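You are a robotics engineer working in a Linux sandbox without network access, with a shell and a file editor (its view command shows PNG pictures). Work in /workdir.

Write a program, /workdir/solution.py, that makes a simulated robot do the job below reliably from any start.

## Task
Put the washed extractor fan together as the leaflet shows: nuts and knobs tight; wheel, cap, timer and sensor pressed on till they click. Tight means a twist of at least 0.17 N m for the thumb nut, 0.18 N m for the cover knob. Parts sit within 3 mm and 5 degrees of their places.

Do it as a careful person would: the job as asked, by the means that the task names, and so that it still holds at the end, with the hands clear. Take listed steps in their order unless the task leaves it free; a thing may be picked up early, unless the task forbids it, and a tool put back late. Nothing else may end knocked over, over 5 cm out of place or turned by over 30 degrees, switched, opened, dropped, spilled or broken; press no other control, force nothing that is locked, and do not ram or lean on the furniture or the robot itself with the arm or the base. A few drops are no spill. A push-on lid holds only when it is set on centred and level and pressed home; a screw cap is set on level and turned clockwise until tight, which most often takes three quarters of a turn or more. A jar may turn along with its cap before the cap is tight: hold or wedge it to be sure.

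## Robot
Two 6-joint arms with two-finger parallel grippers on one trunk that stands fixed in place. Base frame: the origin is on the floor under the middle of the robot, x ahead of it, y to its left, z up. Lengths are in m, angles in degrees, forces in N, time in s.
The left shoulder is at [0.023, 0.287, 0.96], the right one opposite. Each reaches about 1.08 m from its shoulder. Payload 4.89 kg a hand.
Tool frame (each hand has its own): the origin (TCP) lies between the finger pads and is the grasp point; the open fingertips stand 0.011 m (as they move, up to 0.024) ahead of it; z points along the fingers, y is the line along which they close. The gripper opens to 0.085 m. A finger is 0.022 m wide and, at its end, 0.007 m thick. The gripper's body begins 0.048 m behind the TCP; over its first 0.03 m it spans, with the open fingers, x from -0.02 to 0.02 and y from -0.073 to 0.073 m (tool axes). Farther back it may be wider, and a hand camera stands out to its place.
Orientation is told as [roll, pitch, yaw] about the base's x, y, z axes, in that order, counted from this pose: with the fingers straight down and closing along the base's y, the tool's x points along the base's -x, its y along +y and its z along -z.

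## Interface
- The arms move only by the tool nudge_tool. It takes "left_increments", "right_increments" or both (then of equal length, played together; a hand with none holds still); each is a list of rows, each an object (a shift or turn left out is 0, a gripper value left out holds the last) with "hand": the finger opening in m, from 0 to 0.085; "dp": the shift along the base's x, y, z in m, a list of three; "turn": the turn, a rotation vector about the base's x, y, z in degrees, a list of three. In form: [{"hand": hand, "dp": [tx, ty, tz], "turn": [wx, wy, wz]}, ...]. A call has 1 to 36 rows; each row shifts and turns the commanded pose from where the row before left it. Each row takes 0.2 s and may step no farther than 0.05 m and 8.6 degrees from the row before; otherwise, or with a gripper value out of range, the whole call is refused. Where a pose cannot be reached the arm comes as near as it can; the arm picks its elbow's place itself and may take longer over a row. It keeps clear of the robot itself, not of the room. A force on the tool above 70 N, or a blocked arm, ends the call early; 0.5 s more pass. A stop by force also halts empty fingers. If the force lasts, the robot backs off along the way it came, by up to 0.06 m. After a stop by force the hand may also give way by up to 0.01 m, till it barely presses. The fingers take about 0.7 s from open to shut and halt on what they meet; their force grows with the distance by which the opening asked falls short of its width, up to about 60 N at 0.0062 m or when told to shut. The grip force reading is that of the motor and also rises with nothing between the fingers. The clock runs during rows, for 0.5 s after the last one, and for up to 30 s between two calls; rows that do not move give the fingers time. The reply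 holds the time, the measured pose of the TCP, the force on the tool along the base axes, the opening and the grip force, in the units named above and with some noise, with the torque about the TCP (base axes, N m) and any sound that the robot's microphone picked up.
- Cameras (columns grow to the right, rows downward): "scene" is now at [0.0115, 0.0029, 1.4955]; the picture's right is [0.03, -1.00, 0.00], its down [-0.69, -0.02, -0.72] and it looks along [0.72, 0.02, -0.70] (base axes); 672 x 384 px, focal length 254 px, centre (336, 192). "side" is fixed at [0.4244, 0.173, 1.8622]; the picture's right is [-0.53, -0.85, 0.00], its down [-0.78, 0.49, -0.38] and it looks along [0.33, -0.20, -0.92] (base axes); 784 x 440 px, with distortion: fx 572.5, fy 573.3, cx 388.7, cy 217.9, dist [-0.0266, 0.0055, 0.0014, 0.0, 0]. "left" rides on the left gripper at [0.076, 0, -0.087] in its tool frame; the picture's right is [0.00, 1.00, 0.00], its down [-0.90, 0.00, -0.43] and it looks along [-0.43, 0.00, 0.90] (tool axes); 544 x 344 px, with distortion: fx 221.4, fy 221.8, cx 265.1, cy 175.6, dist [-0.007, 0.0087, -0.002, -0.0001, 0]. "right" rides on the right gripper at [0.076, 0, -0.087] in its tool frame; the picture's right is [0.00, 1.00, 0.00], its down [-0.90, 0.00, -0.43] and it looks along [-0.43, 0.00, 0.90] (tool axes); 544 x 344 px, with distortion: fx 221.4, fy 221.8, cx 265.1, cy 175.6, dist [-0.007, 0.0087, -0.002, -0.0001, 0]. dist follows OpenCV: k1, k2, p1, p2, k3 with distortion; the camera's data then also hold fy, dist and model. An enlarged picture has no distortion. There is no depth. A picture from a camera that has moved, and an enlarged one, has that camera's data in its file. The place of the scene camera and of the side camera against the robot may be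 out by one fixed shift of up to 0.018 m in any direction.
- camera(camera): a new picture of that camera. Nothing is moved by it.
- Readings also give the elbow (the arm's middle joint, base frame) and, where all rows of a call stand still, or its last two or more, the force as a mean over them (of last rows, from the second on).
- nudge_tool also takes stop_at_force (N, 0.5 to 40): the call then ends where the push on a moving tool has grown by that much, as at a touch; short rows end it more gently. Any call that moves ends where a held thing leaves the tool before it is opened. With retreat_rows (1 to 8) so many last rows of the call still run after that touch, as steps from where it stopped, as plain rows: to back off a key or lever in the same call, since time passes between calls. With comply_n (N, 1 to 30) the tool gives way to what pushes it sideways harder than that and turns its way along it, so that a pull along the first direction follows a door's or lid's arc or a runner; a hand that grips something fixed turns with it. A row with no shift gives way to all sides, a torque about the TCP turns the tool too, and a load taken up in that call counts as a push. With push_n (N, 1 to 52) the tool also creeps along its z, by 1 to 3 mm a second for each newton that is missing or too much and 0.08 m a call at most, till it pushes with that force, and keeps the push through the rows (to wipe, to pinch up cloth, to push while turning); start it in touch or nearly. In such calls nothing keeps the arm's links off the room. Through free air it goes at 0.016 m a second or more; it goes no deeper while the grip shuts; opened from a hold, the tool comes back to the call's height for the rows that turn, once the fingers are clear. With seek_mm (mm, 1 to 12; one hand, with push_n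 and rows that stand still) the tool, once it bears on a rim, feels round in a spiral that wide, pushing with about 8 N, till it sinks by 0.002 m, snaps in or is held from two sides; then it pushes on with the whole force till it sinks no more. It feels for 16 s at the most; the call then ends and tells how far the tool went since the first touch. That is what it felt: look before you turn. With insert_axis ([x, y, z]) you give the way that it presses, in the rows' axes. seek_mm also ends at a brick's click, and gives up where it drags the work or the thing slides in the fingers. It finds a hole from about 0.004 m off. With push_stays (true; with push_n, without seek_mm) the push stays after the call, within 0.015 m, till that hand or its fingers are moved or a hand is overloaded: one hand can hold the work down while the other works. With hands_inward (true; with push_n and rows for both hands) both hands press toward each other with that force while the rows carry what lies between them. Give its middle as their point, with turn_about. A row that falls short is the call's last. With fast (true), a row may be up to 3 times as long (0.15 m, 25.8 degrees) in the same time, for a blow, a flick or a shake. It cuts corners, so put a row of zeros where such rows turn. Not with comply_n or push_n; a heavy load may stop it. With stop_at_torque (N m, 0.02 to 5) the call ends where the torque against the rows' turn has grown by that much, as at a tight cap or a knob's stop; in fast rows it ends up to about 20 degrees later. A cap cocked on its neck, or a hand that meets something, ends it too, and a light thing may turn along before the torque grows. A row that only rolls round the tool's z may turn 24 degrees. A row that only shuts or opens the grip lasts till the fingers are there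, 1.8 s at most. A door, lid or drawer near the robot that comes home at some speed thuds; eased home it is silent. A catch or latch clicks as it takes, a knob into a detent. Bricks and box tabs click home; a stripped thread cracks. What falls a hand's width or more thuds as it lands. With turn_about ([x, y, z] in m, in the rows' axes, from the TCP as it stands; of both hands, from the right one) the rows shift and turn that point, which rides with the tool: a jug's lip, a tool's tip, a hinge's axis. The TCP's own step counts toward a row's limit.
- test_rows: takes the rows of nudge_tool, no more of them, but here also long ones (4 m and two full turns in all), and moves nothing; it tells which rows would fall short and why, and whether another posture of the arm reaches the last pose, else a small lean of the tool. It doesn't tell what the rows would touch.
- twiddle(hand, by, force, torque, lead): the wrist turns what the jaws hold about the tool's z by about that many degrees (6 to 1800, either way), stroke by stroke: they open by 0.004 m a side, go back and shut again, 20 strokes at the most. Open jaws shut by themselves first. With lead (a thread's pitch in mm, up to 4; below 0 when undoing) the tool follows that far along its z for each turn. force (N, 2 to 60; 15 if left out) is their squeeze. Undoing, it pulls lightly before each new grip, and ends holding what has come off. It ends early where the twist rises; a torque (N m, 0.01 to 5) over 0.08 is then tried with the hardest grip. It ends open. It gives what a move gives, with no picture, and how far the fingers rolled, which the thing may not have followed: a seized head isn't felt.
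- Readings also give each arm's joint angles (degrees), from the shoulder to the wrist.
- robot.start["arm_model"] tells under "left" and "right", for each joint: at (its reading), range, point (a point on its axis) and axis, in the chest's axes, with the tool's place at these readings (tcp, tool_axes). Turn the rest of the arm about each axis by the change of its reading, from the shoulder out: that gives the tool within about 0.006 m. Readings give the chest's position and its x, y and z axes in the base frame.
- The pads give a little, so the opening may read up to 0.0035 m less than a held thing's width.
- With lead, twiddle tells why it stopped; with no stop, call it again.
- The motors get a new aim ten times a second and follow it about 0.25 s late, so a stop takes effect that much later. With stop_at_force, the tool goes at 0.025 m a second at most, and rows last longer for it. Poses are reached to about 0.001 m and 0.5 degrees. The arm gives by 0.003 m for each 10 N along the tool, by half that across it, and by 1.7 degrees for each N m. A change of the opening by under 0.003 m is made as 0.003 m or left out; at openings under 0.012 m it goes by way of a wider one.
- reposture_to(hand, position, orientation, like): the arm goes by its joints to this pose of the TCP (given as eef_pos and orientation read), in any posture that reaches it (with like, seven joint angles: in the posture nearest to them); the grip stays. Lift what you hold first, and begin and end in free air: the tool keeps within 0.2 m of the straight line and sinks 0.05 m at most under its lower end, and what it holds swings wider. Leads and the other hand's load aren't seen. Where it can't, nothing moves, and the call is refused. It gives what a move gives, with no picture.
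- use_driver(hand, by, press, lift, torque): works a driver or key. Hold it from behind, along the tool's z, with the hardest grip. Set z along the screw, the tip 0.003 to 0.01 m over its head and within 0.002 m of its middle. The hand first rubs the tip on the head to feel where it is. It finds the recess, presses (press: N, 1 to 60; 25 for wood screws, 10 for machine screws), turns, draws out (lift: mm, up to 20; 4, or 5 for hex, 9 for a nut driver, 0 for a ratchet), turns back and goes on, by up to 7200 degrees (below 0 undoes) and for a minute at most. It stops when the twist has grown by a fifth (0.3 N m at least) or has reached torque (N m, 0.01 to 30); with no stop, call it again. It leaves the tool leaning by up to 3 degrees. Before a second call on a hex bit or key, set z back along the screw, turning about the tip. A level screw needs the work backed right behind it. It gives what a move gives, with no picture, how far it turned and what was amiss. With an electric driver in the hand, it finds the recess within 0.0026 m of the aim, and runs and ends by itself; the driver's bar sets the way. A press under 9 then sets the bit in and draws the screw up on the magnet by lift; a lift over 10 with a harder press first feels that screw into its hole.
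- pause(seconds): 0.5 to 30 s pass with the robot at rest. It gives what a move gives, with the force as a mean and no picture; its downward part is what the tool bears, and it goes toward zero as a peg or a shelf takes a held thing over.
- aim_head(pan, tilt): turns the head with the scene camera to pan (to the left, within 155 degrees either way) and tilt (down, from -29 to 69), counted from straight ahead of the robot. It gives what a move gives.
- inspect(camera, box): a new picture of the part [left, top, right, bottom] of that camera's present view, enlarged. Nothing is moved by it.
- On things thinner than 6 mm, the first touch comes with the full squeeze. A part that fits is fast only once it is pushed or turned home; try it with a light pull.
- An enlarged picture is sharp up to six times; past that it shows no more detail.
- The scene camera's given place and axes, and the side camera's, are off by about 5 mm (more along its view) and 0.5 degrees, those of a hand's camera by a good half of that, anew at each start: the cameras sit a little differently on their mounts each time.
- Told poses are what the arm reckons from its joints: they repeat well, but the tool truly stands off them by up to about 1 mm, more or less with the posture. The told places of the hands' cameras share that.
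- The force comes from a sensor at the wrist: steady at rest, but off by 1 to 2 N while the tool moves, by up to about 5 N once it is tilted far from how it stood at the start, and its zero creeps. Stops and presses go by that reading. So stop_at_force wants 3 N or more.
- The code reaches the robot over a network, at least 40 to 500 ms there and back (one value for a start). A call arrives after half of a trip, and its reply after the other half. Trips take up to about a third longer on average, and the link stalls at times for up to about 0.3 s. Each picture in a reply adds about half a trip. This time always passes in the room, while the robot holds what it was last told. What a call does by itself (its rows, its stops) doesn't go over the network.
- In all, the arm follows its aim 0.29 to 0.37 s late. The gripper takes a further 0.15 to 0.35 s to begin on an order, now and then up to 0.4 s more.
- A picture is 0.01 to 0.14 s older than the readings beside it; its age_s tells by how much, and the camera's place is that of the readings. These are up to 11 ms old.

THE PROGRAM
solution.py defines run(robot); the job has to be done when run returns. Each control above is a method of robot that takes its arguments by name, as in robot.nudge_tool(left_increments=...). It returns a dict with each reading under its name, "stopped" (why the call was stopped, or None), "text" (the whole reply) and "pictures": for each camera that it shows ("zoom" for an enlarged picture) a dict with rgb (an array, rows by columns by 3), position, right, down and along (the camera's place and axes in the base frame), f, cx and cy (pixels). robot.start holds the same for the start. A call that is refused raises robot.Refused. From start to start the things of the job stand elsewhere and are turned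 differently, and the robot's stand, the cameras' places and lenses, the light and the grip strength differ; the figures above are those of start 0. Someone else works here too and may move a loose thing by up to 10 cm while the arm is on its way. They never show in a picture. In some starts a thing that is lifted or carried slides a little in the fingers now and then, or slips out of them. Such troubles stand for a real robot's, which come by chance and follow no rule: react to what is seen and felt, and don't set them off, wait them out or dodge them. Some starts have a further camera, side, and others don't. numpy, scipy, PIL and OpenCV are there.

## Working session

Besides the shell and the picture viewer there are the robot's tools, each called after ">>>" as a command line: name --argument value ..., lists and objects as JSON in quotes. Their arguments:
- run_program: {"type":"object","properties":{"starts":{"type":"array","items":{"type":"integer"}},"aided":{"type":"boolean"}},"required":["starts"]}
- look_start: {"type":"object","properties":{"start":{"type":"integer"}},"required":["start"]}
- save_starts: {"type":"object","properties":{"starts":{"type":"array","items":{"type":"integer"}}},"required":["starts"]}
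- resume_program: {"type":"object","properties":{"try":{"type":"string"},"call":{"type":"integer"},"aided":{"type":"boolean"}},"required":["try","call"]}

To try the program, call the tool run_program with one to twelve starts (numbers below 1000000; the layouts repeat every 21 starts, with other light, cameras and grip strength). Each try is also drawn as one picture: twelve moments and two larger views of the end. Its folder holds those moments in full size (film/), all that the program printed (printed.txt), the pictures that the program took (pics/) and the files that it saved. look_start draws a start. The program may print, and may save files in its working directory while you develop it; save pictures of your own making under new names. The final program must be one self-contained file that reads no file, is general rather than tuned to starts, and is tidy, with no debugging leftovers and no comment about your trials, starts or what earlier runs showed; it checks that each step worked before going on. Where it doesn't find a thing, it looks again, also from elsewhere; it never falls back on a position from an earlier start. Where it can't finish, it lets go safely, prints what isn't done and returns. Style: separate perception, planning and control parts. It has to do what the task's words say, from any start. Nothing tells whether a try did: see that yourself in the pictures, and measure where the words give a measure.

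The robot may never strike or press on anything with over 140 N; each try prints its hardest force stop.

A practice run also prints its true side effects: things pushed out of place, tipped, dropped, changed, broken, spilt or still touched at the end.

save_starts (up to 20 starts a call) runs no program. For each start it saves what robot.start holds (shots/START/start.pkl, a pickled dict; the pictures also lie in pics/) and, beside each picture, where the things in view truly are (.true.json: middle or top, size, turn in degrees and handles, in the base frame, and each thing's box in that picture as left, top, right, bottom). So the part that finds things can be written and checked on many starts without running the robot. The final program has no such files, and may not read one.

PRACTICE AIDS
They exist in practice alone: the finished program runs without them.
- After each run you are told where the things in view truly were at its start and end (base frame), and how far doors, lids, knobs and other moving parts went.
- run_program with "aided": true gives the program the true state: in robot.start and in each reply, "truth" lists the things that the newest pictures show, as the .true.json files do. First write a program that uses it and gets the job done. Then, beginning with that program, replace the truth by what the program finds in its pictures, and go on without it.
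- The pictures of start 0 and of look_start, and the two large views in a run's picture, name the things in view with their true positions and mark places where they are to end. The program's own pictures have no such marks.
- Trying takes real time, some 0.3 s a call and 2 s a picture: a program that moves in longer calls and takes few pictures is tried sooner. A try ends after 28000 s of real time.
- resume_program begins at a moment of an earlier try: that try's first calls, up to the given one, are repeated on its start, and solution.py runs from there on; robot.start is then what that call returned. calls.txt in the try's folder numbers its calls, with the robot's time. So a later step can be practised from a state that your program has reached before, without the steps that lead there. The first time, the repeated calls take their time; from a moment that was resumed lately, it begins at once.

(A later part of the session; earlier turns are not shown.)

```bash
cd /workdir/dev; cat src/60_arm.py src/65_hands.py
```

```text
# ======================================================================================
# Control: one arm
# ======================================================================================

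MOST_ROWS = 36
STILL = {"dp": [0, 0, 0]}


class Arm:
    """Moves one arm and keeps its latest readings."""

    def __init__(self, robot, side):
        self.robot, self.side, self.reply = robot, side, robot.start
        chest = pose(robot.start["chest position"], np.array(robot.start["chest axes"]).T)
        self.linkage = Linkage(robot.start["arm_model"][side], chest)
        self.outward = np.sign(self.linkage.base[1])
        self.eye = Eye(robot, self)
        self.clicks = 0

    def reading(self, name):
        return np.array(self.reply[f"{self.side}_{name}"], float)

    @property
    def tool(self):
        rotation = Rotation.from_euler("xyz", self.reading("orientation"), degrees=True).as_matrix()
        return pose(self.reading("eef_pos") + self.eye.bias, rotation @ TOOL_DOWN)

    @property
    def gap(self):
        return float(self.reading("finger_gap"))

    def play(self, rows, **options):
        """Run rows, in as many calls as it takes; tells whether something stopped them."""
        for first in range(0, len(rows), MOST_ROWS):
            increments = {f"{self.side}_increments": rows[first:first + MOST_ROWS]}
            try:
                self.reply = self.robot.nudge_tool(**increments, **options)
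            except self.robot.Refused as refusal:
                raise Setback(f"a move was refused: {refusal}") from refusal
            self.clicks += len(re.findall(r"heard:.*(snap|click)", self.reply["text"]))
            notes = [re.sub(r" \((left|right) hand\)|; the commanded.*|the force on the tool changed by as much as was asked", "", l)[:260] for l in self.reply["text"].split("\n") if not l.startswith(("left_", "right_", "chest", "head ", "clock", "left joints", "right joints"))]
            trace(3 - bool(notes or options), self.side, self.reply["clock"], len(rows), options or '', self.tool[:3, 3], self.reading("orientation"), 'F', self.reading("force"), 'T', self.reading("wrist_torque")[2], 'gap', self.gap / MM, *notes)
            if "left the tool" in (self.reply["stopped"] or ""):
                raise Setback(f"something slipped from the {self.side} hand")
            if self.reply["stopped"]:
                return True
        return False

    @staticmethod
    def rows(poses):
        return [{"dp": (b[:3, 3] - a[:3, 3]).tolist(), "turn": turn_vector(b[:3, :3] @ a[:3, :3].T).tolist()}
                for a, b in zip(poses, poses[1:])]

    def rows_to(self, target, step):
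        return self.rows(self.linkage.between(self.tool, target, step, TURN_STEP))

    def miss(self, target):
        """The distance and the angle by which the tool is off a pose."""
        off = inverse(target) @ self.tool
        return np.linalg.norm(off[:3, 3]), np.linalg.norm(turn_vector(off[:3, :3]))

    def follow(self, poses, gap=None, gap_row=0):
        """Go through free air along poses that begin with the present one, changing the gap in some row."""
        rows = self.rows(poses) + [STILL]
        if gap is not None and abs(gap - self.gap) > 0.0015:
            rows[gap_row:gap_row] = [{"hand": gap}] + [STILL] * 2
        stopped = self.play(rows)
        distance, angle = self.miss(poses[-1])
        if stopped or distance > 0.006 or angle > 4:
            raise Setback(f"the {self.side} arm fell short ({self.reply['stopped'] or 'out of reach'})")

    def glide(self, target, step=0.02):
        self.follow(self.linkage.between(self.tool, target, step, TURN_STEP))

    def settle(self, target, within=0.3 * MM):
        """Get to a pose close by as exactly as the joints allow."""
        for _ in range(5):
            distance, angle = self.miss(target)
            if math.hypot(*(self.tool - target)[:2, 3]) < within and distance < 0.001 and angle < 0.4:
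                return
            self.glide(target, step=0.01)

    def feel(self, target, force, step=0.002):
        """Go slowly to a pose; tells whether the tool touched something on the way."""
        return self.play(self.rows_to(target, step) + [STILL], stop_at_force=force)

    def back_off(self):
        """Rise till the arm, which gives under a push, is free again."""
        self.play([{"dp": [0, 0, 0.015]}] * 2 + [STILL])

    def set_gap(self, gap):
        self.play([{"hand": float(np.clip(gap, 0, WIDEST_GAP))}, STILL, STILL])


# ======================================================================================
# Control: moving and looking among the things
# ======================================================================================

PARKING = (0.42, 0.58, 1.1)
SURVEY_HEIGHT = 1.06
# x, y (toward the arm's own side), yaw and pitch of the tool
SURVEYS = (((0.66, 0.42, 0, 0), (0.84, 0.40, 0, 0), (0.78, 0.10, 0, -30), (0.80, 0.10, 0, 0), (0.66, 0.08, 0, 0)),
           ((0.70, 0.60, -60, 0), (0.86, 0.25, 90, 0), (0.80, 0.05, 150, 0), (0.64, 0.20, -90, 0)))
LOOKING_RANGE = 0.9
BARE_SPOT = np.array([-60, 65, 0]) * MM


class Hands:
    """Both arms; one is at work while the other waits aside."""

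    def __init__(self, robot, world):
        self.world = world
        self.arms = [Arm(robot, side) for side in ("left", "right")]
        self.working = None

    @property
    def clicked(self):
        return any(arm.clicks for arm in self.arms)

    def planner(self, subject=None):
        return Planner(self.world, self.arms, subject)

    def fly(self, arm, target, gap=None):
        """Go to a pose by a safe way; the fingers change their gap once they are above things."""
        poses, risen = self.planner().flight(arm, target, [arm.gap] + ([] if gap is None else [gap]))
        arm.follow(poses, gap, risen)

    def park(self, arm):
        self.fly(arm, arm.linkage.facing(np.multiply(PARKING, (1, arm.outward, 1))))

    def travel(self, arm, target, gap=None):
        if self.working not in (None, arm):
            self.park(self.working)
        self.working = arm
        self.fly(arm, target, gap)

    def survey(self, stations):
        """Look the table over with both hands."""
        pictures = []
        for arm in self.arms:
            for x, y, yaw, pitch in stations:
                station = pose((x, y * arm.outward, SURVEY_HEIGHT), tool_rotation(yaw * arm.outward, pitch))
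                self.travel(arm, arm.linkage.leaned(station), gap=0)
                pictures.append(arm.eye.wide())
        self.world.update(pictures)
        return pictures

    def search(self, things):
        """Survey the table, from more and more places, till these things are found."""
        for stations in SURVEYS:
            if any(thing.lost for thing in things):
                self.survey(stations)

    def calibrate(self, arm):
        """Learn a camera's mount and its hand's bias from views of the plate and a touch on it."""
        plate, eye, pictures = self.world.plate, arm.eye, []
        for height, roll in ((0.29, 0), (0.17, 130), (0.17, 0), (0.17, -130)):
            self.travel(arm, arm.linkage.leaned(arm.linkage.facing(plate.pose[:3, 3] + UP * height, roll)), gap=0)
            pictures.append(eye.zoom(plate.corners, 0.01))
        self.world.calibrate(eye, pictures, (10, 7, 4, 2.5, 1.5, 1))
        spot = apply(plate.pose, BARE_SPOT) + UP * tip_reach(0)
        bearing = arm.linkage.posture(pose(spot, TOOL_DOWN)).bearing
        for rolls in (range(-160, 0, 10), range(0, 161, 10)):
            _, tool = self.planner().upright_tool(spot + UP * 0.01, 0, bearing - np.array(rolls), [arm])
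            self.travel(arm, tool)
            pictures.append(eye.wide())
        if not arm.feel(shifted(tool, -UP * 0.02), 4):
            raise Setback("the base plate was not felt")
        eye.bias[2] += spot[2] - arm.tool[2, 3]
        self.world.calibrate(eye, pictures, (2.5, 1.5, 1, 0.7, 0.5))
        trace(1, 'mount', (inverse(CAMERA_MOUNT) @ eye.mount)[:3, 3] / MM, turn_vector((inverse(CAMERA_MOUNT) @ eye.mount)[:3, :3]), 'bias', eye.bias / MM, 'plate', plate.pose[:3, 3], heading(plate.pose[:3, 0]))

    def views(self, spot, height, gap):
        """Go over a spot with the hand that is nearer, and turn that hand three ways; gives its eye each time."""
        arm = min(self.arms, key=lambda arm: np.linalg.norm(arm.linkage.base - spot) - 0.1 * (arm is self.working))
        position = self.planner().lookout(spot, height)
        away = (position - arm.linkage.base) * (1, 1, 0)
        position -= away * max(1 - LOOKING_RANGE / np.linalg.norm(away), 0)
        for roll in (-120, 0, 120):
            self.travel(arm, arm.linkage.leaned(arm.linkage.facing(position, roll)), gap)
            yield arm.eye

    def look_round(self, spot):
        pictures = [eye.wide() for eye in self.views(np.r_[spot[:2], self.world.floor], 0.24, 0)]
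        self.world.update(pictures)
        return pictures

    def examine(self, thing, spot):
        """See from close by, and from three sides, whether and how a thing lies near a spot."""
        margin = thing.kind.shape.radius + 0.015
        pictures = [eye.zoom(spot[None], margin) for eye in self.views(spot, margin + 0.07, 0.06)]
        return self.world.examine(thing, pictures, spot)

    def find_again(self, thing):
        """Look for a lost thing round the place where it was, and then all over the table."""
        looks = [partial(self.survey, stations) for stations in SURVEYS]
        if thing.pose is not None:
            looks.insert(0, partial(self.look_round, thing.middle))
        for look in looks:
            pictures = look()
            if not thing.lost:
                return
            levels = self.world.floor + np.arange(0.005, 0.13, 0.01)
            for spot in self.world.suspects(thing, pictures, TABLE_MIDDLE, TABLE_SPAN, levels)[:2]:
                if self.examine(thing, spot):
                    thing.fallen = True
                    return
        raise Setback(f"the {thing.kind.name} is nowhere to be seen")

    def look_at_loose(self, arm, thing, yaw, gap):
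        """From above a loose thing, bring its pose and those of its neighbours up to date."""
        seen_at = thing.middle
        top = np.r_[seen_at[:2], max(thing.corners[:, 2].max(), self.world.floor + 0.05)]
        self.travel(arm, arm.linkage.leaned(pose(self.planner().lookout(top, 0.08), tool_rotation(yaw))), gap)
        self.world.update([arm.eye.wide()])
        if thing.lost or np.linalg.norm(thing.middle - seen_at) > 0.025:
            raise Setback(f"the {thing.kind.name} is not where it was")
        self.world.measure(thing, arm.eye.zoom(thing.corners, 0.008))

    def look_at_seated(self, arm, thing):
        """A picture of a thing on the plate, from where a hand is, in which the plate lines up."""
        picture = arm.eye.zoom(thing.corners, 0.02)
        self.world.align(picture, thing)
        return picture
```

```bash
cd /workdir/dev; cat src/70_skills.py src/80_job.py
```

```text
# ======================================================================================
# Control: skills
# ======================================================================================

PRESS_FORCES = (18, 32, 43, 52)
THREAD_PITCH = 1 * MM
ROLL_STEP = 24


def holds(arm, width):
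    return -0.0045 < arm.gap - width < 0.002


def take(hands, thing, seat):
    """Pick a loose thing up in a way that suits its next move, and give the plan of that move."""
    world, looked = hands.world, None
    for _ in range(6):
        plan = hands.planner(thing).transfer(world.seat_poses(seat))
        arm, grasp, gap = plan.arm, thing.pose @ plan.grasp, open_gap(plan.width)
        trace(0, 'plan', thing.kind.name, arm.side, 'cost', plan.cost, 'grasp', arm.linkage.tilt_and_yaw(grasp), 'to', plan.goal[:3, 3], arm.linkage.tilt_and_yaw(plan.goal @ plan.grasp), plan.seats)
        if arm is not looked:
            hands.look_at_loose(arm, thing, arm.linkage.tilt_and_yaw(grasp)[3], gap)
            looked = arm
            continue
        lowest = apply(grasp, gripper_shape(round(gap / MM)).corners)[:, 2].min()
        above = UP * (thing.corners[:, 2].max() + 0.01 - lowest)
        hands.travel(arm, arm.linkage.leaned(shifted(grasp, above), 0.003), gap)
        world.measure(thing, arm.eye.zoom(thing.corners, 0.008))
        if np.linalg.norm((thing.pose @ plan.grasp - grasp)[:3, 3]) < 0.004 and \
                angle_between((thing.pose @ plan.grasp)[:3, 1], grasp[:3, 1]) < 8:
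            grab(arm, thing, thing.pose @ plan.grasp, above, plan.width)
            return plan
    raise Setback(f"the {thing.kind.name} does not hold still")


def grab(arm, thing, grasp, above, width):
    arm.settle(arm.linkage.leaned(shifted(grasp, above), 0.003), within=0.8 * MM)
    if arm.feel(grasp, 5, step=0.004):
        raise Setback(f"the fingers met something on their way to the {thing.kind.name}")
    arm.set_gap(0)
    if not holds(arm, width):
        raise Setback(f"the fingers did not close on the {thing.kind.name}")
    closed_on = inverse(arm.tool) @ grasp
    thing.held = pose(closed_on[:3, 3] * (1, 0, 1)) @ inverse(grasp) @ thing.pose


def let_go(arm, thing, where):
    arm.set_gap(open_gap(arm.gap + MM))
    thing.pose, thing.held = where, None


def tool_for(thing, goal, height):
    """The pose of the tool with a held thing so many mm above a goal."""
    return shifted(goal, UP * height * MM) @ inverse(thing.held)


def height_over(arm, thing, goal):
    return ((arm.tool @ thing.held)[2, 3] - goal[2, 3]) / MM


def lower_onto_table(hands, arm, thing, goal, start):
    """From so many mm up, lower a held thing till it or nearly the fingers touch, and let go."""
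    end = max(hover(tool_for(thing, goal, 0), open_gap(arm.gap), hands.world.floor) / MM, -8)
    arm.glide(tool_for(thing, goal, max(start, end)))
    arm.feel(tool_for(thing, goal, end), 3.5, step=0.0015)
    thing.lost = thing.fallen = thing.fallen or abs(height_over(arm, thing, goal)) > 3
    let_go(arm, thing, goal)


def set_down(hands, arm, thing, goal):
    hands.travel(arm, arm.linkage.leaned(tool_for(thing, goal, 22), 0.003))
    hands.world.measure_held(thing, arm.eye.zoom(apply(arm.tool @ thing.held, thing.kind.shape.corners), 0.008))
    lower_onto_table(hands, arm, thing, goal, 8)


def put_aside(hands, arm, thing):
    """Put a thing on the table when it is not known how it sits in the fingers."""
    goal = hands.planner(thing).way_down(arm)
    hands.travel(arm, arm.linkage.leaned(tool_for(thing, goal, 50), 0.003))
    thing.fallen = True
    lower_onto_table(hands, arm, thing, goal, 50)


def insert(hands, arm, thing, seat, goal):
    """Slip a held part into its seat, as far as it goes lightly, and let go of it."""
    world = hands.world
    for _ in range(3):
        hands.travel(arm, arm.linkage.leaned(tool_for(thing, goal, seat.entry + 10), 0.003))
        picture = arm.eye.zoom(np.vstack([apply(at, thing.kind.shape.corners) for at in (goal, arm.tool @ thing.held)]), 0.012)
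        world.measure_held(thing, picture)
        world.align(picture, thing)
        arm.settle(tool_for(thing, goal, seat.entry + 3))
        arm.feel(tool_for(thing, goal, -3), 6)
        trace(0, 'inserted to', height_over(arm, thing, goal), 'off', ((arm.tool @ thing.held) - goal)[:2, 3] / MM)
        if height_over(arm, thing, goal) > seat.slip:
            arm.play([STILL] * 2, push_n=10, seek_mm=4, insert_axis=[0, 0, -1])
            trace(0, 'sought to', height_over(arm, thing, goal), 'off', ((arm.tool @ thing.held) - goal)[:2, 3] / MM)
        height = height_over(arm, thing, goal)
        if height <= seat.slip:
            let_go(arm, thing, shifted(goal, UP * max(height, 0) * MM))
            thing.fixed = True
            return
    raise Setback(f"the {thing.kind.name} does not go into its seat")


def height_in_seat(hands, arm, thing, seat):
    """How many mm a part stands above its seat, as a hand sees it from where it is or else from all round."""
    world, start, gap = hands.world, arm.tool, arm.gap
    if not world.measure_seated(thing, seat, hands.look_at_seated(arm, thing)):
        thing.lost = not hands.examine(thing, thing.middle)
        if thing.lost or world.pose_in_seat(thing, seat) is None:
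            thing.fixed, thing.fallen = False, True
            raise Setback(f"the {thing.kind.name} does not stand in its seat")
        thing.pose = world.pose_in_seat(thing, seat)
        hands.travel(arm, start, gap)
    return (thing.pose[2, 3] - world.seat_poses(seat)[0, 2, 3]) / MM


def check_home(hands, thing, seat):
    """Make sure that a part is right down in its seat."""
    arm = hands.working
    spot = np.r_[thing.pose[:2, 3], thing.corners[:, 2].max() + 0.055]
    hands.travel(arm, arm.linkage.leaned(pose(spot, arm.tool[:3, :3])), max(arm.gap, 0.03))
    height = height_in_seat(hands, arm, thing, seat)
    trace(0, 'DONE', thing.kind.name, height, hands.working.reply["clock"])
    if abs(height) > 2:
        raise Setback(f"the {thing.kind.name} stands {height:.1f} mm off its seat")
    thing.pose = shifted(thing.pose, -UP * height * MM)


def press(hands, thing, seat):
    """Press a part with the fingertips, harder step by step, till it clicks."""
    gap, home = seat.press_gap * MM, hands.world.seat_poses(seat)[0]
    top = home[:3, 3] + UP * (thing.kind.shape.corners[:, 2].max() + tip_reach(gap))
    yaws = heading(thing.pose[:3, 0]) + (np.array(CROSSWISE) if thing.kind.period else np.arange(0, 360, 15))
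    arm, tool = hands.planner(thing).upright_tool(top, gap, yaws)
    hands.travel(arm, arm.linkage.leaned(shifted(tool, UP * (seat.slip + 8) * MM), 0.003), gap)
    arm.settle(shifted(tool, UP * (seat.slip + 3) * MM), within=0.6 * MM)
    if arm.feel(shifted(tool, -UP * 0.005), 4):
        for force in PRESS_FORCES:
            arm.play([STILL] * 3, push_n=force)
            if hands.clicked:
                break
    trace(0, 'pressed to', (arm.tool - tool)[2, 3] / MM, hands.clicked)
    arm.back_off()
    if not hands.clicked:
        hands.travel(arm, arm.linkage.leaned(shifted(tool, UP * 0.035), 0.003), 0.03)
        height = height_in_seat(hands, arm, thing, seat)
        raise Setback(f"the {thing.kind.name} does not click and stands {height:.1f} mm above its seat")


def twist_rows(angle, step):
    """Rows that turn the tool clockwise, seen from above, and follow the thread down."""
    count = math.ceil(abs(angle) / step)
    return [{"turn": [0, 0, -angle / count], "dp": [0, 0, -THREAD_PITCH * angle / count / 360]}] * count


def run_down(arm, width, stroke, turns):
    """Spin a nut down in light strokes; tells whether it came to bear."""
    cycle = ([{"hand": width - 0.0017}] + [STILL] * 2 + twist_rows(stroke, ROLL_STEP) + [STILL]
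             + [{"hand": width + 0.008}] + [STILL] * 2 + twist_rows(-stroke, ROLL_STEP) + [STILL])
    per_call = max(MOST_ROWS // len(cycle), 1)
    for _ in range(math.ceil(turns * 360 / stroke / per_call)):
        if arm.play(cycle * per_call, stop_at_torque=0.12):
            return True
    return False


def tighten(arm, torque, room):
    """Turn a nut with the hardest grip, by so many degrees at most; gives the greatest twist felt."""
    arm.set_gap(0)
    rest, greatest = arm.reading("wrist_torque")[2], 0.0
    for _ in range(int(room / 4)):
        arm.play(twist_rows(4, 4) + [STILL] * 2)
        twist = arm.reading("wrist_torque")[2] - rest
        greatest = max(greatest, twist)
        if twist > torque or twist < greatest - 0.15:
            break
    return greatest


def screw(hands, thing, seat):
    """Run a nut or knob down its thread and tighten it well beyond the torque asked for."""
    hold, home = thing.kind.grips[0], hands.world.seat_poses(seat)[0]
    gap = hold.width + 0.008
    spot = home[:3, 3] + UP * (hold.lowest + 0.003 + tip_reach(hold.width))
    arm, first, last = hands.planner(thing).sweep(spot, gap)
    bearing = False
    for _ in range(6):
        hands.travel(arm, arm.linkage.leaned(pose(spot + UP * 0.035, tool_rotation(first - 15)), 0.003), gap)
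        height = height_in_seat(hands, arm, thing, seat) * MM
        yaw = first - (first - heading(thing.pose[:3, :3] @ hold.across)) % 30
        tool = pose(spot, tool_rotation(yaw))
        arm.settle(arm.linkage.leaned(shifted(tool, UP * 0.02), 0.003))
        if arm.feel(tool, 5, step=0.004):
            raise Setback(f"the fingers met something on their way to the {thing.kind.name}")
        trace(0, 'screw', thing.kind.name, 'height', height / MM, 'yaw', yaw, 'to', last)
        if bearing and height < 1.5 * MM:
            twist = tighten(arm, 2.5 * seat.torque, 48)
            arm.set_gap(gap)
            trace(0, 'twist', twist)
            if twist > 1.7 * seat.torque:
                thing.pose[2, 3] = home[2, 3]
                return
            bearing = twist > 0.1
        else:
            bearing = run_down(arm, hold.width, min((yaw - last) // 30 * 30, 300), max(height, 0) / THREAD_PITCH + 2)
            arm.set_gap(gap)
        arm.glide(arm.linkage.leaned(shifted(arm.tool, UP * 0.035), 0.003))
    raise Setback(f"the {thing.kind.name} does not get tight")


# ======================================================================================
# The job
# ======================================================================================

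ATTEMPTS = 14


def choose(world, seat):
    """The loose part for a seat that lies nearest to it."""
    loose = [thing for thing in world.things if thing.kind is seat.kind and not thing.fixed]
    place = world.seat_poses(seat)[0, :3, 3]
    return min(loose, key=lambda thing: np.inf if thing.pose is None else np.linalg.norm(thing.middle - place))


def measure_base(hands, seat):
    """Measure the part that another is to sit on."""
    base = hands.world.base_of(seat)
    arm, tool = hands.planner().upright_tool(base.pose[:3, 3] + UP * 0.14, 0.05, range(0, 360, 15), [hands.working])
    hands.travel(arm, tool, 0.05)
    hands.world.measure(base, hands.look_at_seated(arm, base))


def bring(hands, thing, seat):
    """Get a part into its seat, by way of the table where it has to be turned or handed on."""
    for _ in range(6):
        if thing.lost:
            hands.find_again(thing)
        if hands.world.pose_in_seat(thing, seat) is not None:
            thing.pose, thing.fixed = hands.world.pose_in_seat(thing, seat), True
            return
        plan = take(hands, thing, seat)
        if plan.seats:
            return insert(hands, plan.arm, thing, seat, plan.goal)
        set_down(hands, plan.arm, thing, plan.goal)
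    raise Setback(f"the {thing.kind.name} does not get to its seat")


def fit_part(hands, thing, seat):
    """Do one of the leaflet's steps, or what is left of it."""
    if not thing.fixed:
        bring(hands, thing, seat)
    if seat.press_gap is not None:
        press(hands, thing, seat)
    if seat.torque is not None:
        screw(hands, thing, seat)
    check_home(hands, thing, seat)


def free_hand(hands):
    """Get the hand at work empty and open again after a setback."""
    arm = hands.working
    thing = next((thing for thing in hands.world.things if thing.held is not None), None)
    if thing is not None and arm.gap > 0.002:
        put_aside(hands, arm, thing)
    elif thing is not None:
        thing.pose, thing.held = arm.tool @ thing.held, None
        thing.pose = shifted(thing.pose, UP * (hands.world.floor - thing.floor))
        thing.lost = thing.fallen = True
    elif arm is not None and arm.reading("gripper_force") > 5 and arm.gap > 0.003:
        arm.set_gap(open_gap(arm.gap))


def persist(hands, step):
    """Try a step till it works; the last setback is passed on."""
    for attempt in range(ATTEMPTS):
        try:
            if attempt:
                free_hand(hands)
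            return step()
        except Setback as setback:
            if attempt == ATTEMPTS - 1:
                raise
            print(f"Trying again: {setback}")


def get_ready(hands):
    """Find the things, and calibrate both hands on the base plate."""
    for arm in hands.arms:
        hands.park(arm)
    hands.search(hands.world.things)
    if hands.world.plate.lost:
        raise Setback("the base plate is nowhere to be seen")
    for arm in reversed(hands.arms):
        hands.calibrate(arm)


def withdraw(hands):
    """Leave the hands empty and clear of the work."""
    try:
        persist(hands, lambda: free_hand(hands))
        persist(hands, lambda: hands.working and hands.park(hands.working))
    except Setback as setback:
        print(f"The hands are not clear: {setback}")


def run(robot):
    hands = Hands(robot, World())
    steps = list(LEAFLET_STEPS[:STEPS])
    try:
        persist(hands, partial(get_ready, hands))
        while steps:
            seat = steps[0]
            if seat.kind is WHEEL:
                persist(hands, partial(measure_base, hands, seat))
            for arm in hands.arms:
                arm.clicks = 0
            persist(hands, partial(fit_part, hands, choose(hands.world, seat), seat))
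            steps.pop(0)
    except Setback as setback:
        print(f"Giving up: {setback}. Not fitted: {', '.join(seat.kind.name for seat in steps)}.")
    withdraw(hands)
```

```bash
cd /workdir/dev; cat src/40_world.py src/38_eye.py src/50_reach.py
```

```text
# ======================================================================================
# Perception: what is known of the things on the table
# ======================================================================================

TABLE_HEIGHT = 0.74
TABLE_MIDDLE, TABLE_SPAN = np.array([0.85, 0.0, 0.0]), 0.75
LIKELY, SURE = 0.45, 0.5
FINE_REACHES = (3, 2, 1.3, 0.8, 0.5)


def slid(kind, where, values):
    """A pose shifted on the level by two values in mm and turned about its middle by a third."""
    turned = turned_about(where, apply(where, kind.shape.middle), rot_z(values[2]))
    return shifted(turned, [values[0] * MM, values[1] * MM, 0])


def nudged(kind, where, values):
    """A pose shifted by three values in mm and turned about its middle by three more, in its own axes."""
    return where @ pose(kind.shape.middle) @ small_pose(values) @ pose(-kind.shape.middle)


def best_fits(results):
    return sorted(results, key=lambda result: -result[0].evidence)


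def is_upright(where):
    return where[2, 2] > 0.9


def spun(where, angle):
    """A pose turned about its own z."""
    return where @ pose(rotation=rot_z(angle))


def lookalikes(thing):
    """The poses that are hard to tell from a thing's own by the outline alone."""
    if is_upright(thing.pose) or thing.fallen:
        return [spun(thing.pose, angle) for angle in ((0, 10, -10) if thing.kind.period == 30 else (0,))]
    return [slid(thing.kind, thing.pose, (0, 0, angle)) for angle in (0, 90, 180, 270)]


def turned_like(kind, where, other):
    """Of the poses in which a thing looks the same as in this one, the nearest to another."""
    angle = heading(where[:3, :3].T @ other[:3, 0])
    return spun(where, angle - wrap(angle, kind.period) if kind.period else angle) if is_upright(where) else where


class World:
    """The things, their poses, and the ways to bring these up to date from pictures."""

    def __init__(self):
        self.floor = TABLE_HEIGHT
        self.things = [Thing(kind) for kind in INVENTORY]
        self.plate = self.things[0]
        self.table_corners = np.zeros((0, 2))

    def standing(self):
        """The things whose place is known and that no hand holds."""
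        return [thing for thing in self.things if thing.pose is not None and thing.held is None]

    def base_of(self, seat):
        return next(thing for thing in self.things if thing.kind is seat.on)

    def seat_poses(self, seat):
        return seat.poses(self.base_of(seat).pose)

    def pose_in_seat(self, thing, seat):
        """The exact pose of a thing that has been found standing in a seat; None if it does not."""
        for home in self.seat_poses(seat):
            off = inverse(home) @ thing.pose
            if (np.hypot(*off[:2, 3]) < 2 * MM and -2 < off[2, 3] / MM < seat.slip
                    and np.linalg.norm(turn_vector(off[:3, :3])) < 9):
                return pose([*home[:2, 3], thing.pose[2, 3]], rot_z(heading(thing.pose[:3, 0])))
        return None

    def on_table(self, points, margin):
        sides = ConvexHull(self.table_corners).equations
        return (points[:, :2] @ sides[:, :2].T + sides[:, 2] < -margin).all(1)

    def screens(self, picture, subject, where):
        """Whatever else may hide a thing from a camera."""
        into = inverse(picture.camera)
        sight = unit(apply(into @ where, subject.kind.shape.middle))
        screens = [(picture.gripper, into @ picture.tool, 0.001)]
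        for thing in self.things:
            if thing is not subject and not thing.lost:
                seen = into @ (thing.pose if thing.held is None else picture.tool @ thing.held)
                aside = np.linalg.norm(np.cross(apply(seen, thing.kind.shape.middle), sight))
                if aside < thing.kind.shape.radius + subject.kind.shape.radius:
                    screens.append((thing.kind.shape, seen, 0.0 if thing.fixed else 0.001))
        return screens

    def fit(self, thing, pictures, place, spread, reaches):
        """Fit the values from which place makes a thing's pose; gives the fit and that pose."""
        sights = [Sight(picture, thing.kind.shape, lambda values, into=inverse(picture.camera): into @ place(values),
                        self.screens(picture, thing, place(np.zeros(len(spread))))) for picture in pictures]
        fit = fit_edges(sights, spread, reaches)
        return fit, place(fit.values)

    def fit_level(self, thing, guesses, picture, reaches):
        """Of some guesses at a resting thing's pose, the one that best fits a picture's edges."""
        spread = (2 * reaches[0], 2 * reaches[0], 10)
        return best_fits(self.fit(thing, [picture], partial(slid, thing.kind, guess), spread, reaches)
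                         for guess in guesses)[0]

    def fit_free(self, thing, guesses, pictures, reaches):
        """Fit guesses at a thing's pose to some pictures, leaving it free to lie in any way."""
        spread = (2 * reaches[0],) * 3 + (20,) * 3
        return best_fits(self.fit(thing, pictures, partial(nudged, thing.kind, guess), spread, reaches)
                         for guess in guesses)

    def find(self, thing, paint_maps):
        """Search the unexplained parts of some pictures for a thing."""
        kind, patches = thing.kind, []
        for paint_map in paint_maps:
            for guesses in Search(paint_map, kind, self.floor).find(TABLE_MIDDLE, TABLE_SPAN):
                if guesses[0].score > LIKELY and self.on_table(guesses[0].pose[None, :3, 3], -0.03)[0]:
                    patches.append((guesses, paint_map.picture))
        best, reaches = 0.0, np.geomspace(max(4.0, kind.shape.radius / MM / 10), 1.5, 5)
        for guesses, picture in sorted(patches, key=lambda patch: -patch[0][0].score)[:6]:
            poses = [guess.pose for guess in guesses[:4] if guess.score > 0.8 * guesses[0].score]
            fit, where = self.fit_level(thing, poses, picture, reaches)
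            merit = fit.support * guesses[0].score * math.sqrt(fit.share)
            if fit.support > SURE and merit > best:
                best, thing.pose, thing.lost = merit, where, False
            trace(3, 'find', kind.name, apply(where, kind.shape.middle)[:2], heading(where[:3, 0]), 'score', guesses[0].score, 'support', fit.support, 'share', fit.share, 'merit', merit)
        trace(1, 'found' if best else 'not found', kind.name, thing.middle if best else '', best)

    def confirm(self, thing, paint_maps):
        """Follow a loose thing in the picture that shows it best; it is lost if it has left its place."""
        views = [(Search(paint_map, thing.kind, thing.floor).slide(thing.pose, 0.008), paint_map.picture)
                 for paint_map in paint_maps if np.linalg.norm((thing.middle - paint_map.picture.tool[:3, 3])[:2]) < 0.25]
        guess, picture = max(views, key=lambda view: view[0].shown, default=(None, None))
        if guess is None or guess.shown < 0.75:
            return
        fit, where = self.fit_level(thing, [guess.pose], picture, (4, 2.5, 1.5, 1))
        trace(2, 'confirm', thing.kind.name, 'score', guess.score, 'shown', guess.shown, 'support', fit.support, 'share', fit.share, 'moved', (where - thing.pose)[:2, 3] / MM)
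        if guess.score > LIKELY and fit.support > SURE:
            thing.pose = where
        elif fit.share > 0.3:
            thing.lost = True

    def update(self, pictures):
        """Check the loose things in some wide pictures, and search these for the lost ones."""
        paint_maps = [PaintMap(picture) for picture in pictures]
        for paint_map in paint_maps:
            self._note_table(paint_map)
        for searching in (False, True):
            for thing in self.things:
                if thing.lost != searching or thing.held is not None:
                    continue
                if not thing.fixed and not thing.fallen:
                    (self.find if searching else self.confirm)(thing, paint_maps)
                for paint_map in [] if thing.lost else paint_maps:
                    paint_map.cover(thing.kind.shape.hulls, thing.pose, thing.kind.paints)

    def _note_table(self, paint_map):
        camera = paint_map.picture.camera
        rays = paint_map.picture.rays(paint_map.table_top) @ camera[:3, :3].T
        rays = rays[rays[:, 2] < -0.5]
        corners = np.vstack([self.table_corners, camera[:2, 3] + rays[:, :2] * (self.floor - camera[2, 3]) / rays[:, 2:]])
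        if len(corners) > 3:
            self.table_corners = corners[ConvexHull(corners).vertices]

    def suspects(self, thing, pictures, centre, span, levels):
        """Where some pictures show paint like a fallen thing's that nothing else accounts for.
        The broad faces of the plate and the cover do not account for anything dark."""
        paint_maps = [PaintMap(picture) for picture in pictures]
        for paint_map, other in product(paint_maps, self.standing()):
            if other is not thing and not other.lost:
                hulls, paints = other.kind.shape.hulls, other.kind.paints
                broad = other.kind in (PLATE, COVER)
                paint_map.cover(hulls, other.pose, set(paints) - ({"dark"} if broad else set()))
                if broad:
                    paint_map.cover([hull for hull in hulls if np.ptp(hull, axis=0).max() < 0.12], other.pose, paints)
        spots = patch_middles(paint_maps, thing.kind, centre, span, levels, 6)
        trace(1, 'suspects', thing.kind.name, spots.round(3).tolist())
        return spots[self.on_table(spots, -0.01)]

    def examine(self, thing, pictures, spot):
        """Find how a thing lies near a spot from close pictures of it; tells whether it is there."""
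        shape = thing.kind.shape
        levels = np.arange(max(spot[2] - 0.03, self.floor + 0.004), spot[2] + 0.03, 0.003)
        spot = (*self.suspects(thing, pictures, spot, 0.025, levels), spot)[0]
        rotations = thing.kind.attitudes + ([] if thing.pose is None else [thing.pose[:3, :3]])
        guesses = [pose(spot - rotation @ shape.centroid, rotation) for rotation in rotations]
        if thing.pose is not None and np.linalg.norm(thing.middle - spot) < shape.radius:
            guesses.append(thing.pose)
        coarse = self.fit_free(thing, guesses, pictures, np.geomspace(max(4.0, shape.radius / MM / 4), 2, 4))
        fine = self.fit_free(thing, [where for _, where in coarse[:10]], pictures, FINE_REACHES)
        for fit, where in fine[:4]: trace(1, 'examine', thing.kind.name, apply(where, shape.middle), 'down', -where[2, :3], 'low', (apply(where, shape.corners)[:, 2].min() - self.floor) / MM, 'support', fit.support, 'share', fit.share, 'evidence', fit.evidence)
        fit, where = fine[0]
        if fit.support < SURE or fit.share < 0.15:
            return False
        thing.pose, thing.lost = where, False
        return True

    def measure(self, thing, picture):
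        """Refine a loose thing's pose from a close picture."""
        fit, where = self.fit_level(thing, lookalikes(thing), picture, FINE_REACHES)
        trace(1, 'measure', thing.kind.name, 'support', fit.support, 'share', fit.share, 'moved', (apply(where, thing.kind.shape.middle) - thing.middle)[:2] / MM, 'turn', heading((where @ inverse(thing.pose))[:3, 0]))
        if fit.support < SURE:
            thing.lost = True
            raise Setback(f"the {thing.kind.name} is not where it was")
        thing.pose = turned_like(thing.kind, where, thing.pose)

    def measure_held(self, thing, picture):
        """Refine how a thing sits in the fingers. Its depth there is known, unless it has slid."""
        pads = pose([0, 0, 0.016])

        def place(values):
            return picture.tool @ pads @ small_pose(values) @ inverse(pads) @ thing.held

        fit, where = self.fit(thing, [picture], place, (2, 1, 0.3, 0.5, 2, 1), FINE_REACHES)
        free, slipped = self.fit(thing, [picture], place, (5, 1, 5, 0.5, 8, 1), (8, 5) + FINE_REACHES)
        trace(1, 'held', thing.kind.name, fit.values, 'support', fit.support, 'share', fit.share, '| free', free.values, free.support)
        if free.support > fit.support + 0.1 or (abs(free.values[2]) > 1.5 and free.support > fit.support):
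            fit, where = free, slipped
        if fit.support < SURE:
            raise Setback(f"the {thing.kind.name} has shifted in the fingers")
        thing.held = inverse(picture.tool) @ where

    def measure_seated(self, thing, seat, picture):
        """Measure the height and yaw of a thing in its seat, where it can hardly lie off sideways;
        tells whether it stands straight there."""
        home = self.seat_poses(seat)[0, 2, 3]
        guesses = [shifted(guess, UP * (home + height * MM - guess[2, 3]))
                   for guess in lookalikes(thing) for height in np.arange(0, seat.slip, 3)]
        fit, where = best_fits(self.fit(thing, [picture], partial(nudged, thing.kind, guess), (0.4, 0.4, 4, 1.5, 1.5, 8),
                                        FINE_REACHES) for guess in guesses)[0]
        trace(1, 'seated', thing.kind.name, fit.values, 'height', (where[2, 3] - home) / MM, 'support', fit.support, 'share', fit.share)
        if fit.support < SURE or angle_between(where[:3, 2], UP) > 4:
            return False
        thing.pose = pose([*thing.pose[:2, 3], where[2, 3]], rot_z(heading(where[:3, 0])))
        return True

    def align(self, picture, subject):
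        """Correct a hand's bias from how the fixed things but one show in its picture."""
        into = inverse(picture.camera)
        sights = [Sight(picture, thing.kind.shape, lambda v, at=thing.pose: into @ shifted(at, np.r_[v * MM, 0]),
                        self.screens(picture, thing, thing.pose))
                  for thing in self.things if thing.fixed and thing is not subject]
        fit = fit_edges(sights, (1, 1), (2, 1.3, 0.8, 0.5))
        trace(1, 'align', fit.values, 'support', fit.support, 'evidence', fit.evidence, 'bias', picture.eye.bias / MM)
        if fit.evidence > 10:
            picture.eye.bias[:2] -= fit.values * MM

    def calibrate(self, eye, pictures, reaches):
        """Fit a camera's mount to its pictures of the plate. The first camera settles where the
        plate is; what a later fit finds different is the bias of that hand."""
        def place(picture, values):
            return inverse(picture.camera @ small_pose(values[:6])) @ slid(PLATE, self.plate.pose, values[6:])

        sights = [Sight(picture, PLATE.shape, partial(place, picture),
                        self.screens(picture, self.plate, self.plate.pose)) for picture in pictures]
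        fit = fit_edges(sights, (4, 4, 4, 0.6, 0.6, 0.6, 6, 6, 2), reaches)
        trace(1, 'calibrate', fit.values, 'support', fit.support)
        if fit.support < SURE:
            self.plate.lost = True
            raise Setback("the base plate does not show as it should")
        eye.mount = eye.mount @ small_pose(fit.values[:6])
        if self.plate.fixed:
            eye.bias[:2] -= fit.values[6:8] * MM
        self.plate.pose = slid(PLATE, self.plate.pose, fit.values[6:] * ((0, 0, 1) if self.plate.fixed else 1))
        self.plate.fixed = True


class Eye:
    """The camera on one hand, with what is known of its errors: how it is mounted, how it sees
    the table's green, and the bias by which the hand stands off its told place."""

    def __init__(self, robot, arm):
        self.robot, self.arm = robot, arm
        self.mount, self.bias = CAMERA_MOUNT, np.zeros(3)
        self.lens = self._picture(robot.start["pictures"][arm.side])
        self.table = table_colour(self.lens)

    def _picture(self, data):
        return Picture(data, self.arm.reading("eef_pos"), self.arm.gap, self)

    def wide(self):
        picture = self._picture(self.robot.camera(camera=self.arm.side)["pictures"][self.arm.side])
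        table = table_colour(picture)
        self.table = self.table if table is None else table
        return picture

    def zoom(self, points, margin):
        """An enlarged picture of some points and so much round them."""
        size = self.lens.size
        seen = apply(inverse(self.arm.tool @ self.mount), points)
        pixels = np.clip(self.lens.project(seen), 0, size)
        extent = np.ptp(pixels, axis=0) + 2 * margin * self.lens.f / max(np.median(seen[:, 2]), 0.05)
        half = size / 2 * np.clip((extent / size).max(), 1 / 6, 1)
        middle = np.clip((pixels.min(0) + pixels.max(0)) / 2, half, size - half)
        box = [int(round(edge)) for edge in (*(middle - half), *(middle + half))]
        return self._picture(self.robot.inspect(camera=self.arm.side, box=box)["pictures"]["zoom"])


# ======================================================================================
# Planning: where an arm reaches
# ======================================================================================

ROLL_LIMIT = 165.0

Posture = namedtuple("Posture", "slack roll bearing wrist")
Posture.__doc__ = "Reach to spare, the last joint's turn, the arm's heading, and the middles of the wrist's housings."


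class Linkage:
    """The kinematics of one arm with its elbow up; the methods take stacks of tool poses."""

    def __init__(self, model, chest):
        points, axes, tcp = apply(chest, model["point"]), np.array(model["axis"]), apply(chest, model["tcp"])
        self.base = points[0]
        links = np.array([points[3] - points[1], points[4] - points[3]])
        self.span = np.linalg.norm(np.cross(links, axes[1]), axis=1).sum()
        self.offset = (points[5] - self.base) @ axes[1]
        self.wrist = abs((tcp - points[5]) @ axes[5])
        self.hand = abs((tcp - points[5]) @ axes[6])

    def posture(self, tools):
        ahead = tools[..., :3, 2]
        centre = tools[..., :3, 3] - self.hand * ahead
        away = centre - self.base
        distance = np.maximum(np.hypot(away[..., 0], away[..., 1]), abs(self.offset))
        bearing = np.arctan2(away[..., 1], away[..., 0]) - np.arcsin(self.offset / distance)
        left = np.stack([-np.sin(bearing), np.cos(bearing), np.zeros_like(bearing)], -1)
        outward = unit(np.cross(ahead, left))
        knuckle = centre - self.wrist * outward
        forearm_end = knuckle - self.offset * left
        roll = np.arctan2(*((tools[..., :3, axis] * outward).sum(-1) * sign for axis, sign in ((1, 1), (0, -1))))
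        return Posture(self.span - np.linalg.norm(forearm_end - self.base, axis=-1), np.degrees(roll),
                       np.degrees(bearing), np.stack([centre, knuckle, forearm_end], -2))

    def leaned(self, tools, slack=0.008):
        """The poses, with the tool pointed outward where it takes that to reach them."""
        tools = np.array(tools)
        for _ in range(8):
            posture = self.posture(tools)
            bearing, lean = np.radians(posture.bearing), np.clip(slack - posture.slack, 0, 0.05) / self.hand
            axis = np.stack([np.sin(bearing), -np.cos(bearing), np.zeros_like(bearing)], -1)
            tools[..., :3, :3] = Rotation.from_rotvec(axis * lean[..., None]).as_matrix() @ tools[..., :3, :3]
        return tools

    def facing(self, position, roll=0.0):
        """The pose with the fingers straight down and the last joint at this angle."""
        return pose(position, tool_rotation(self.posture(pose(position, TOOL_DOWN)).bearing - roll))

    def tilt_and_yaw(self, tool):
        """A tool's rotation as a lean after a yaw, the yaw counted so that the last joint can follow it."""
        lean, posture = swing(-UP, tool[:3, 2]), self.posture(tool)
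        yaw, near = heading(-(lean.T @ tool[:3, 0])), posture.bearing - posture.roll
        return np.r_[turn_vector(lean), near + wrap(yaw - near)]

    def between(self, start, end, step, turn_step):
        """Poses from one to another, both included, no farther apart than these steps."""
        first, last = self.tilt_and_yaw(start), self.tilt_and_yaw(end)
        shift = end[:3, 3] - start[:3, 3]
        count = math.ceil(max(np.linalg.norm(shift) / step, np.linalg.norm(last - first) / turn_step, 1))
        parts = np.linspace(0, 1, count + 1)
        angles = first + parts[:, None] * (last - first)
        return np.array([pose(start[:3, 3] + part * shift, turn(now[:3]) @ tool_rotation(now[3]))
                         for part, now in zip(parts, angles)])
```

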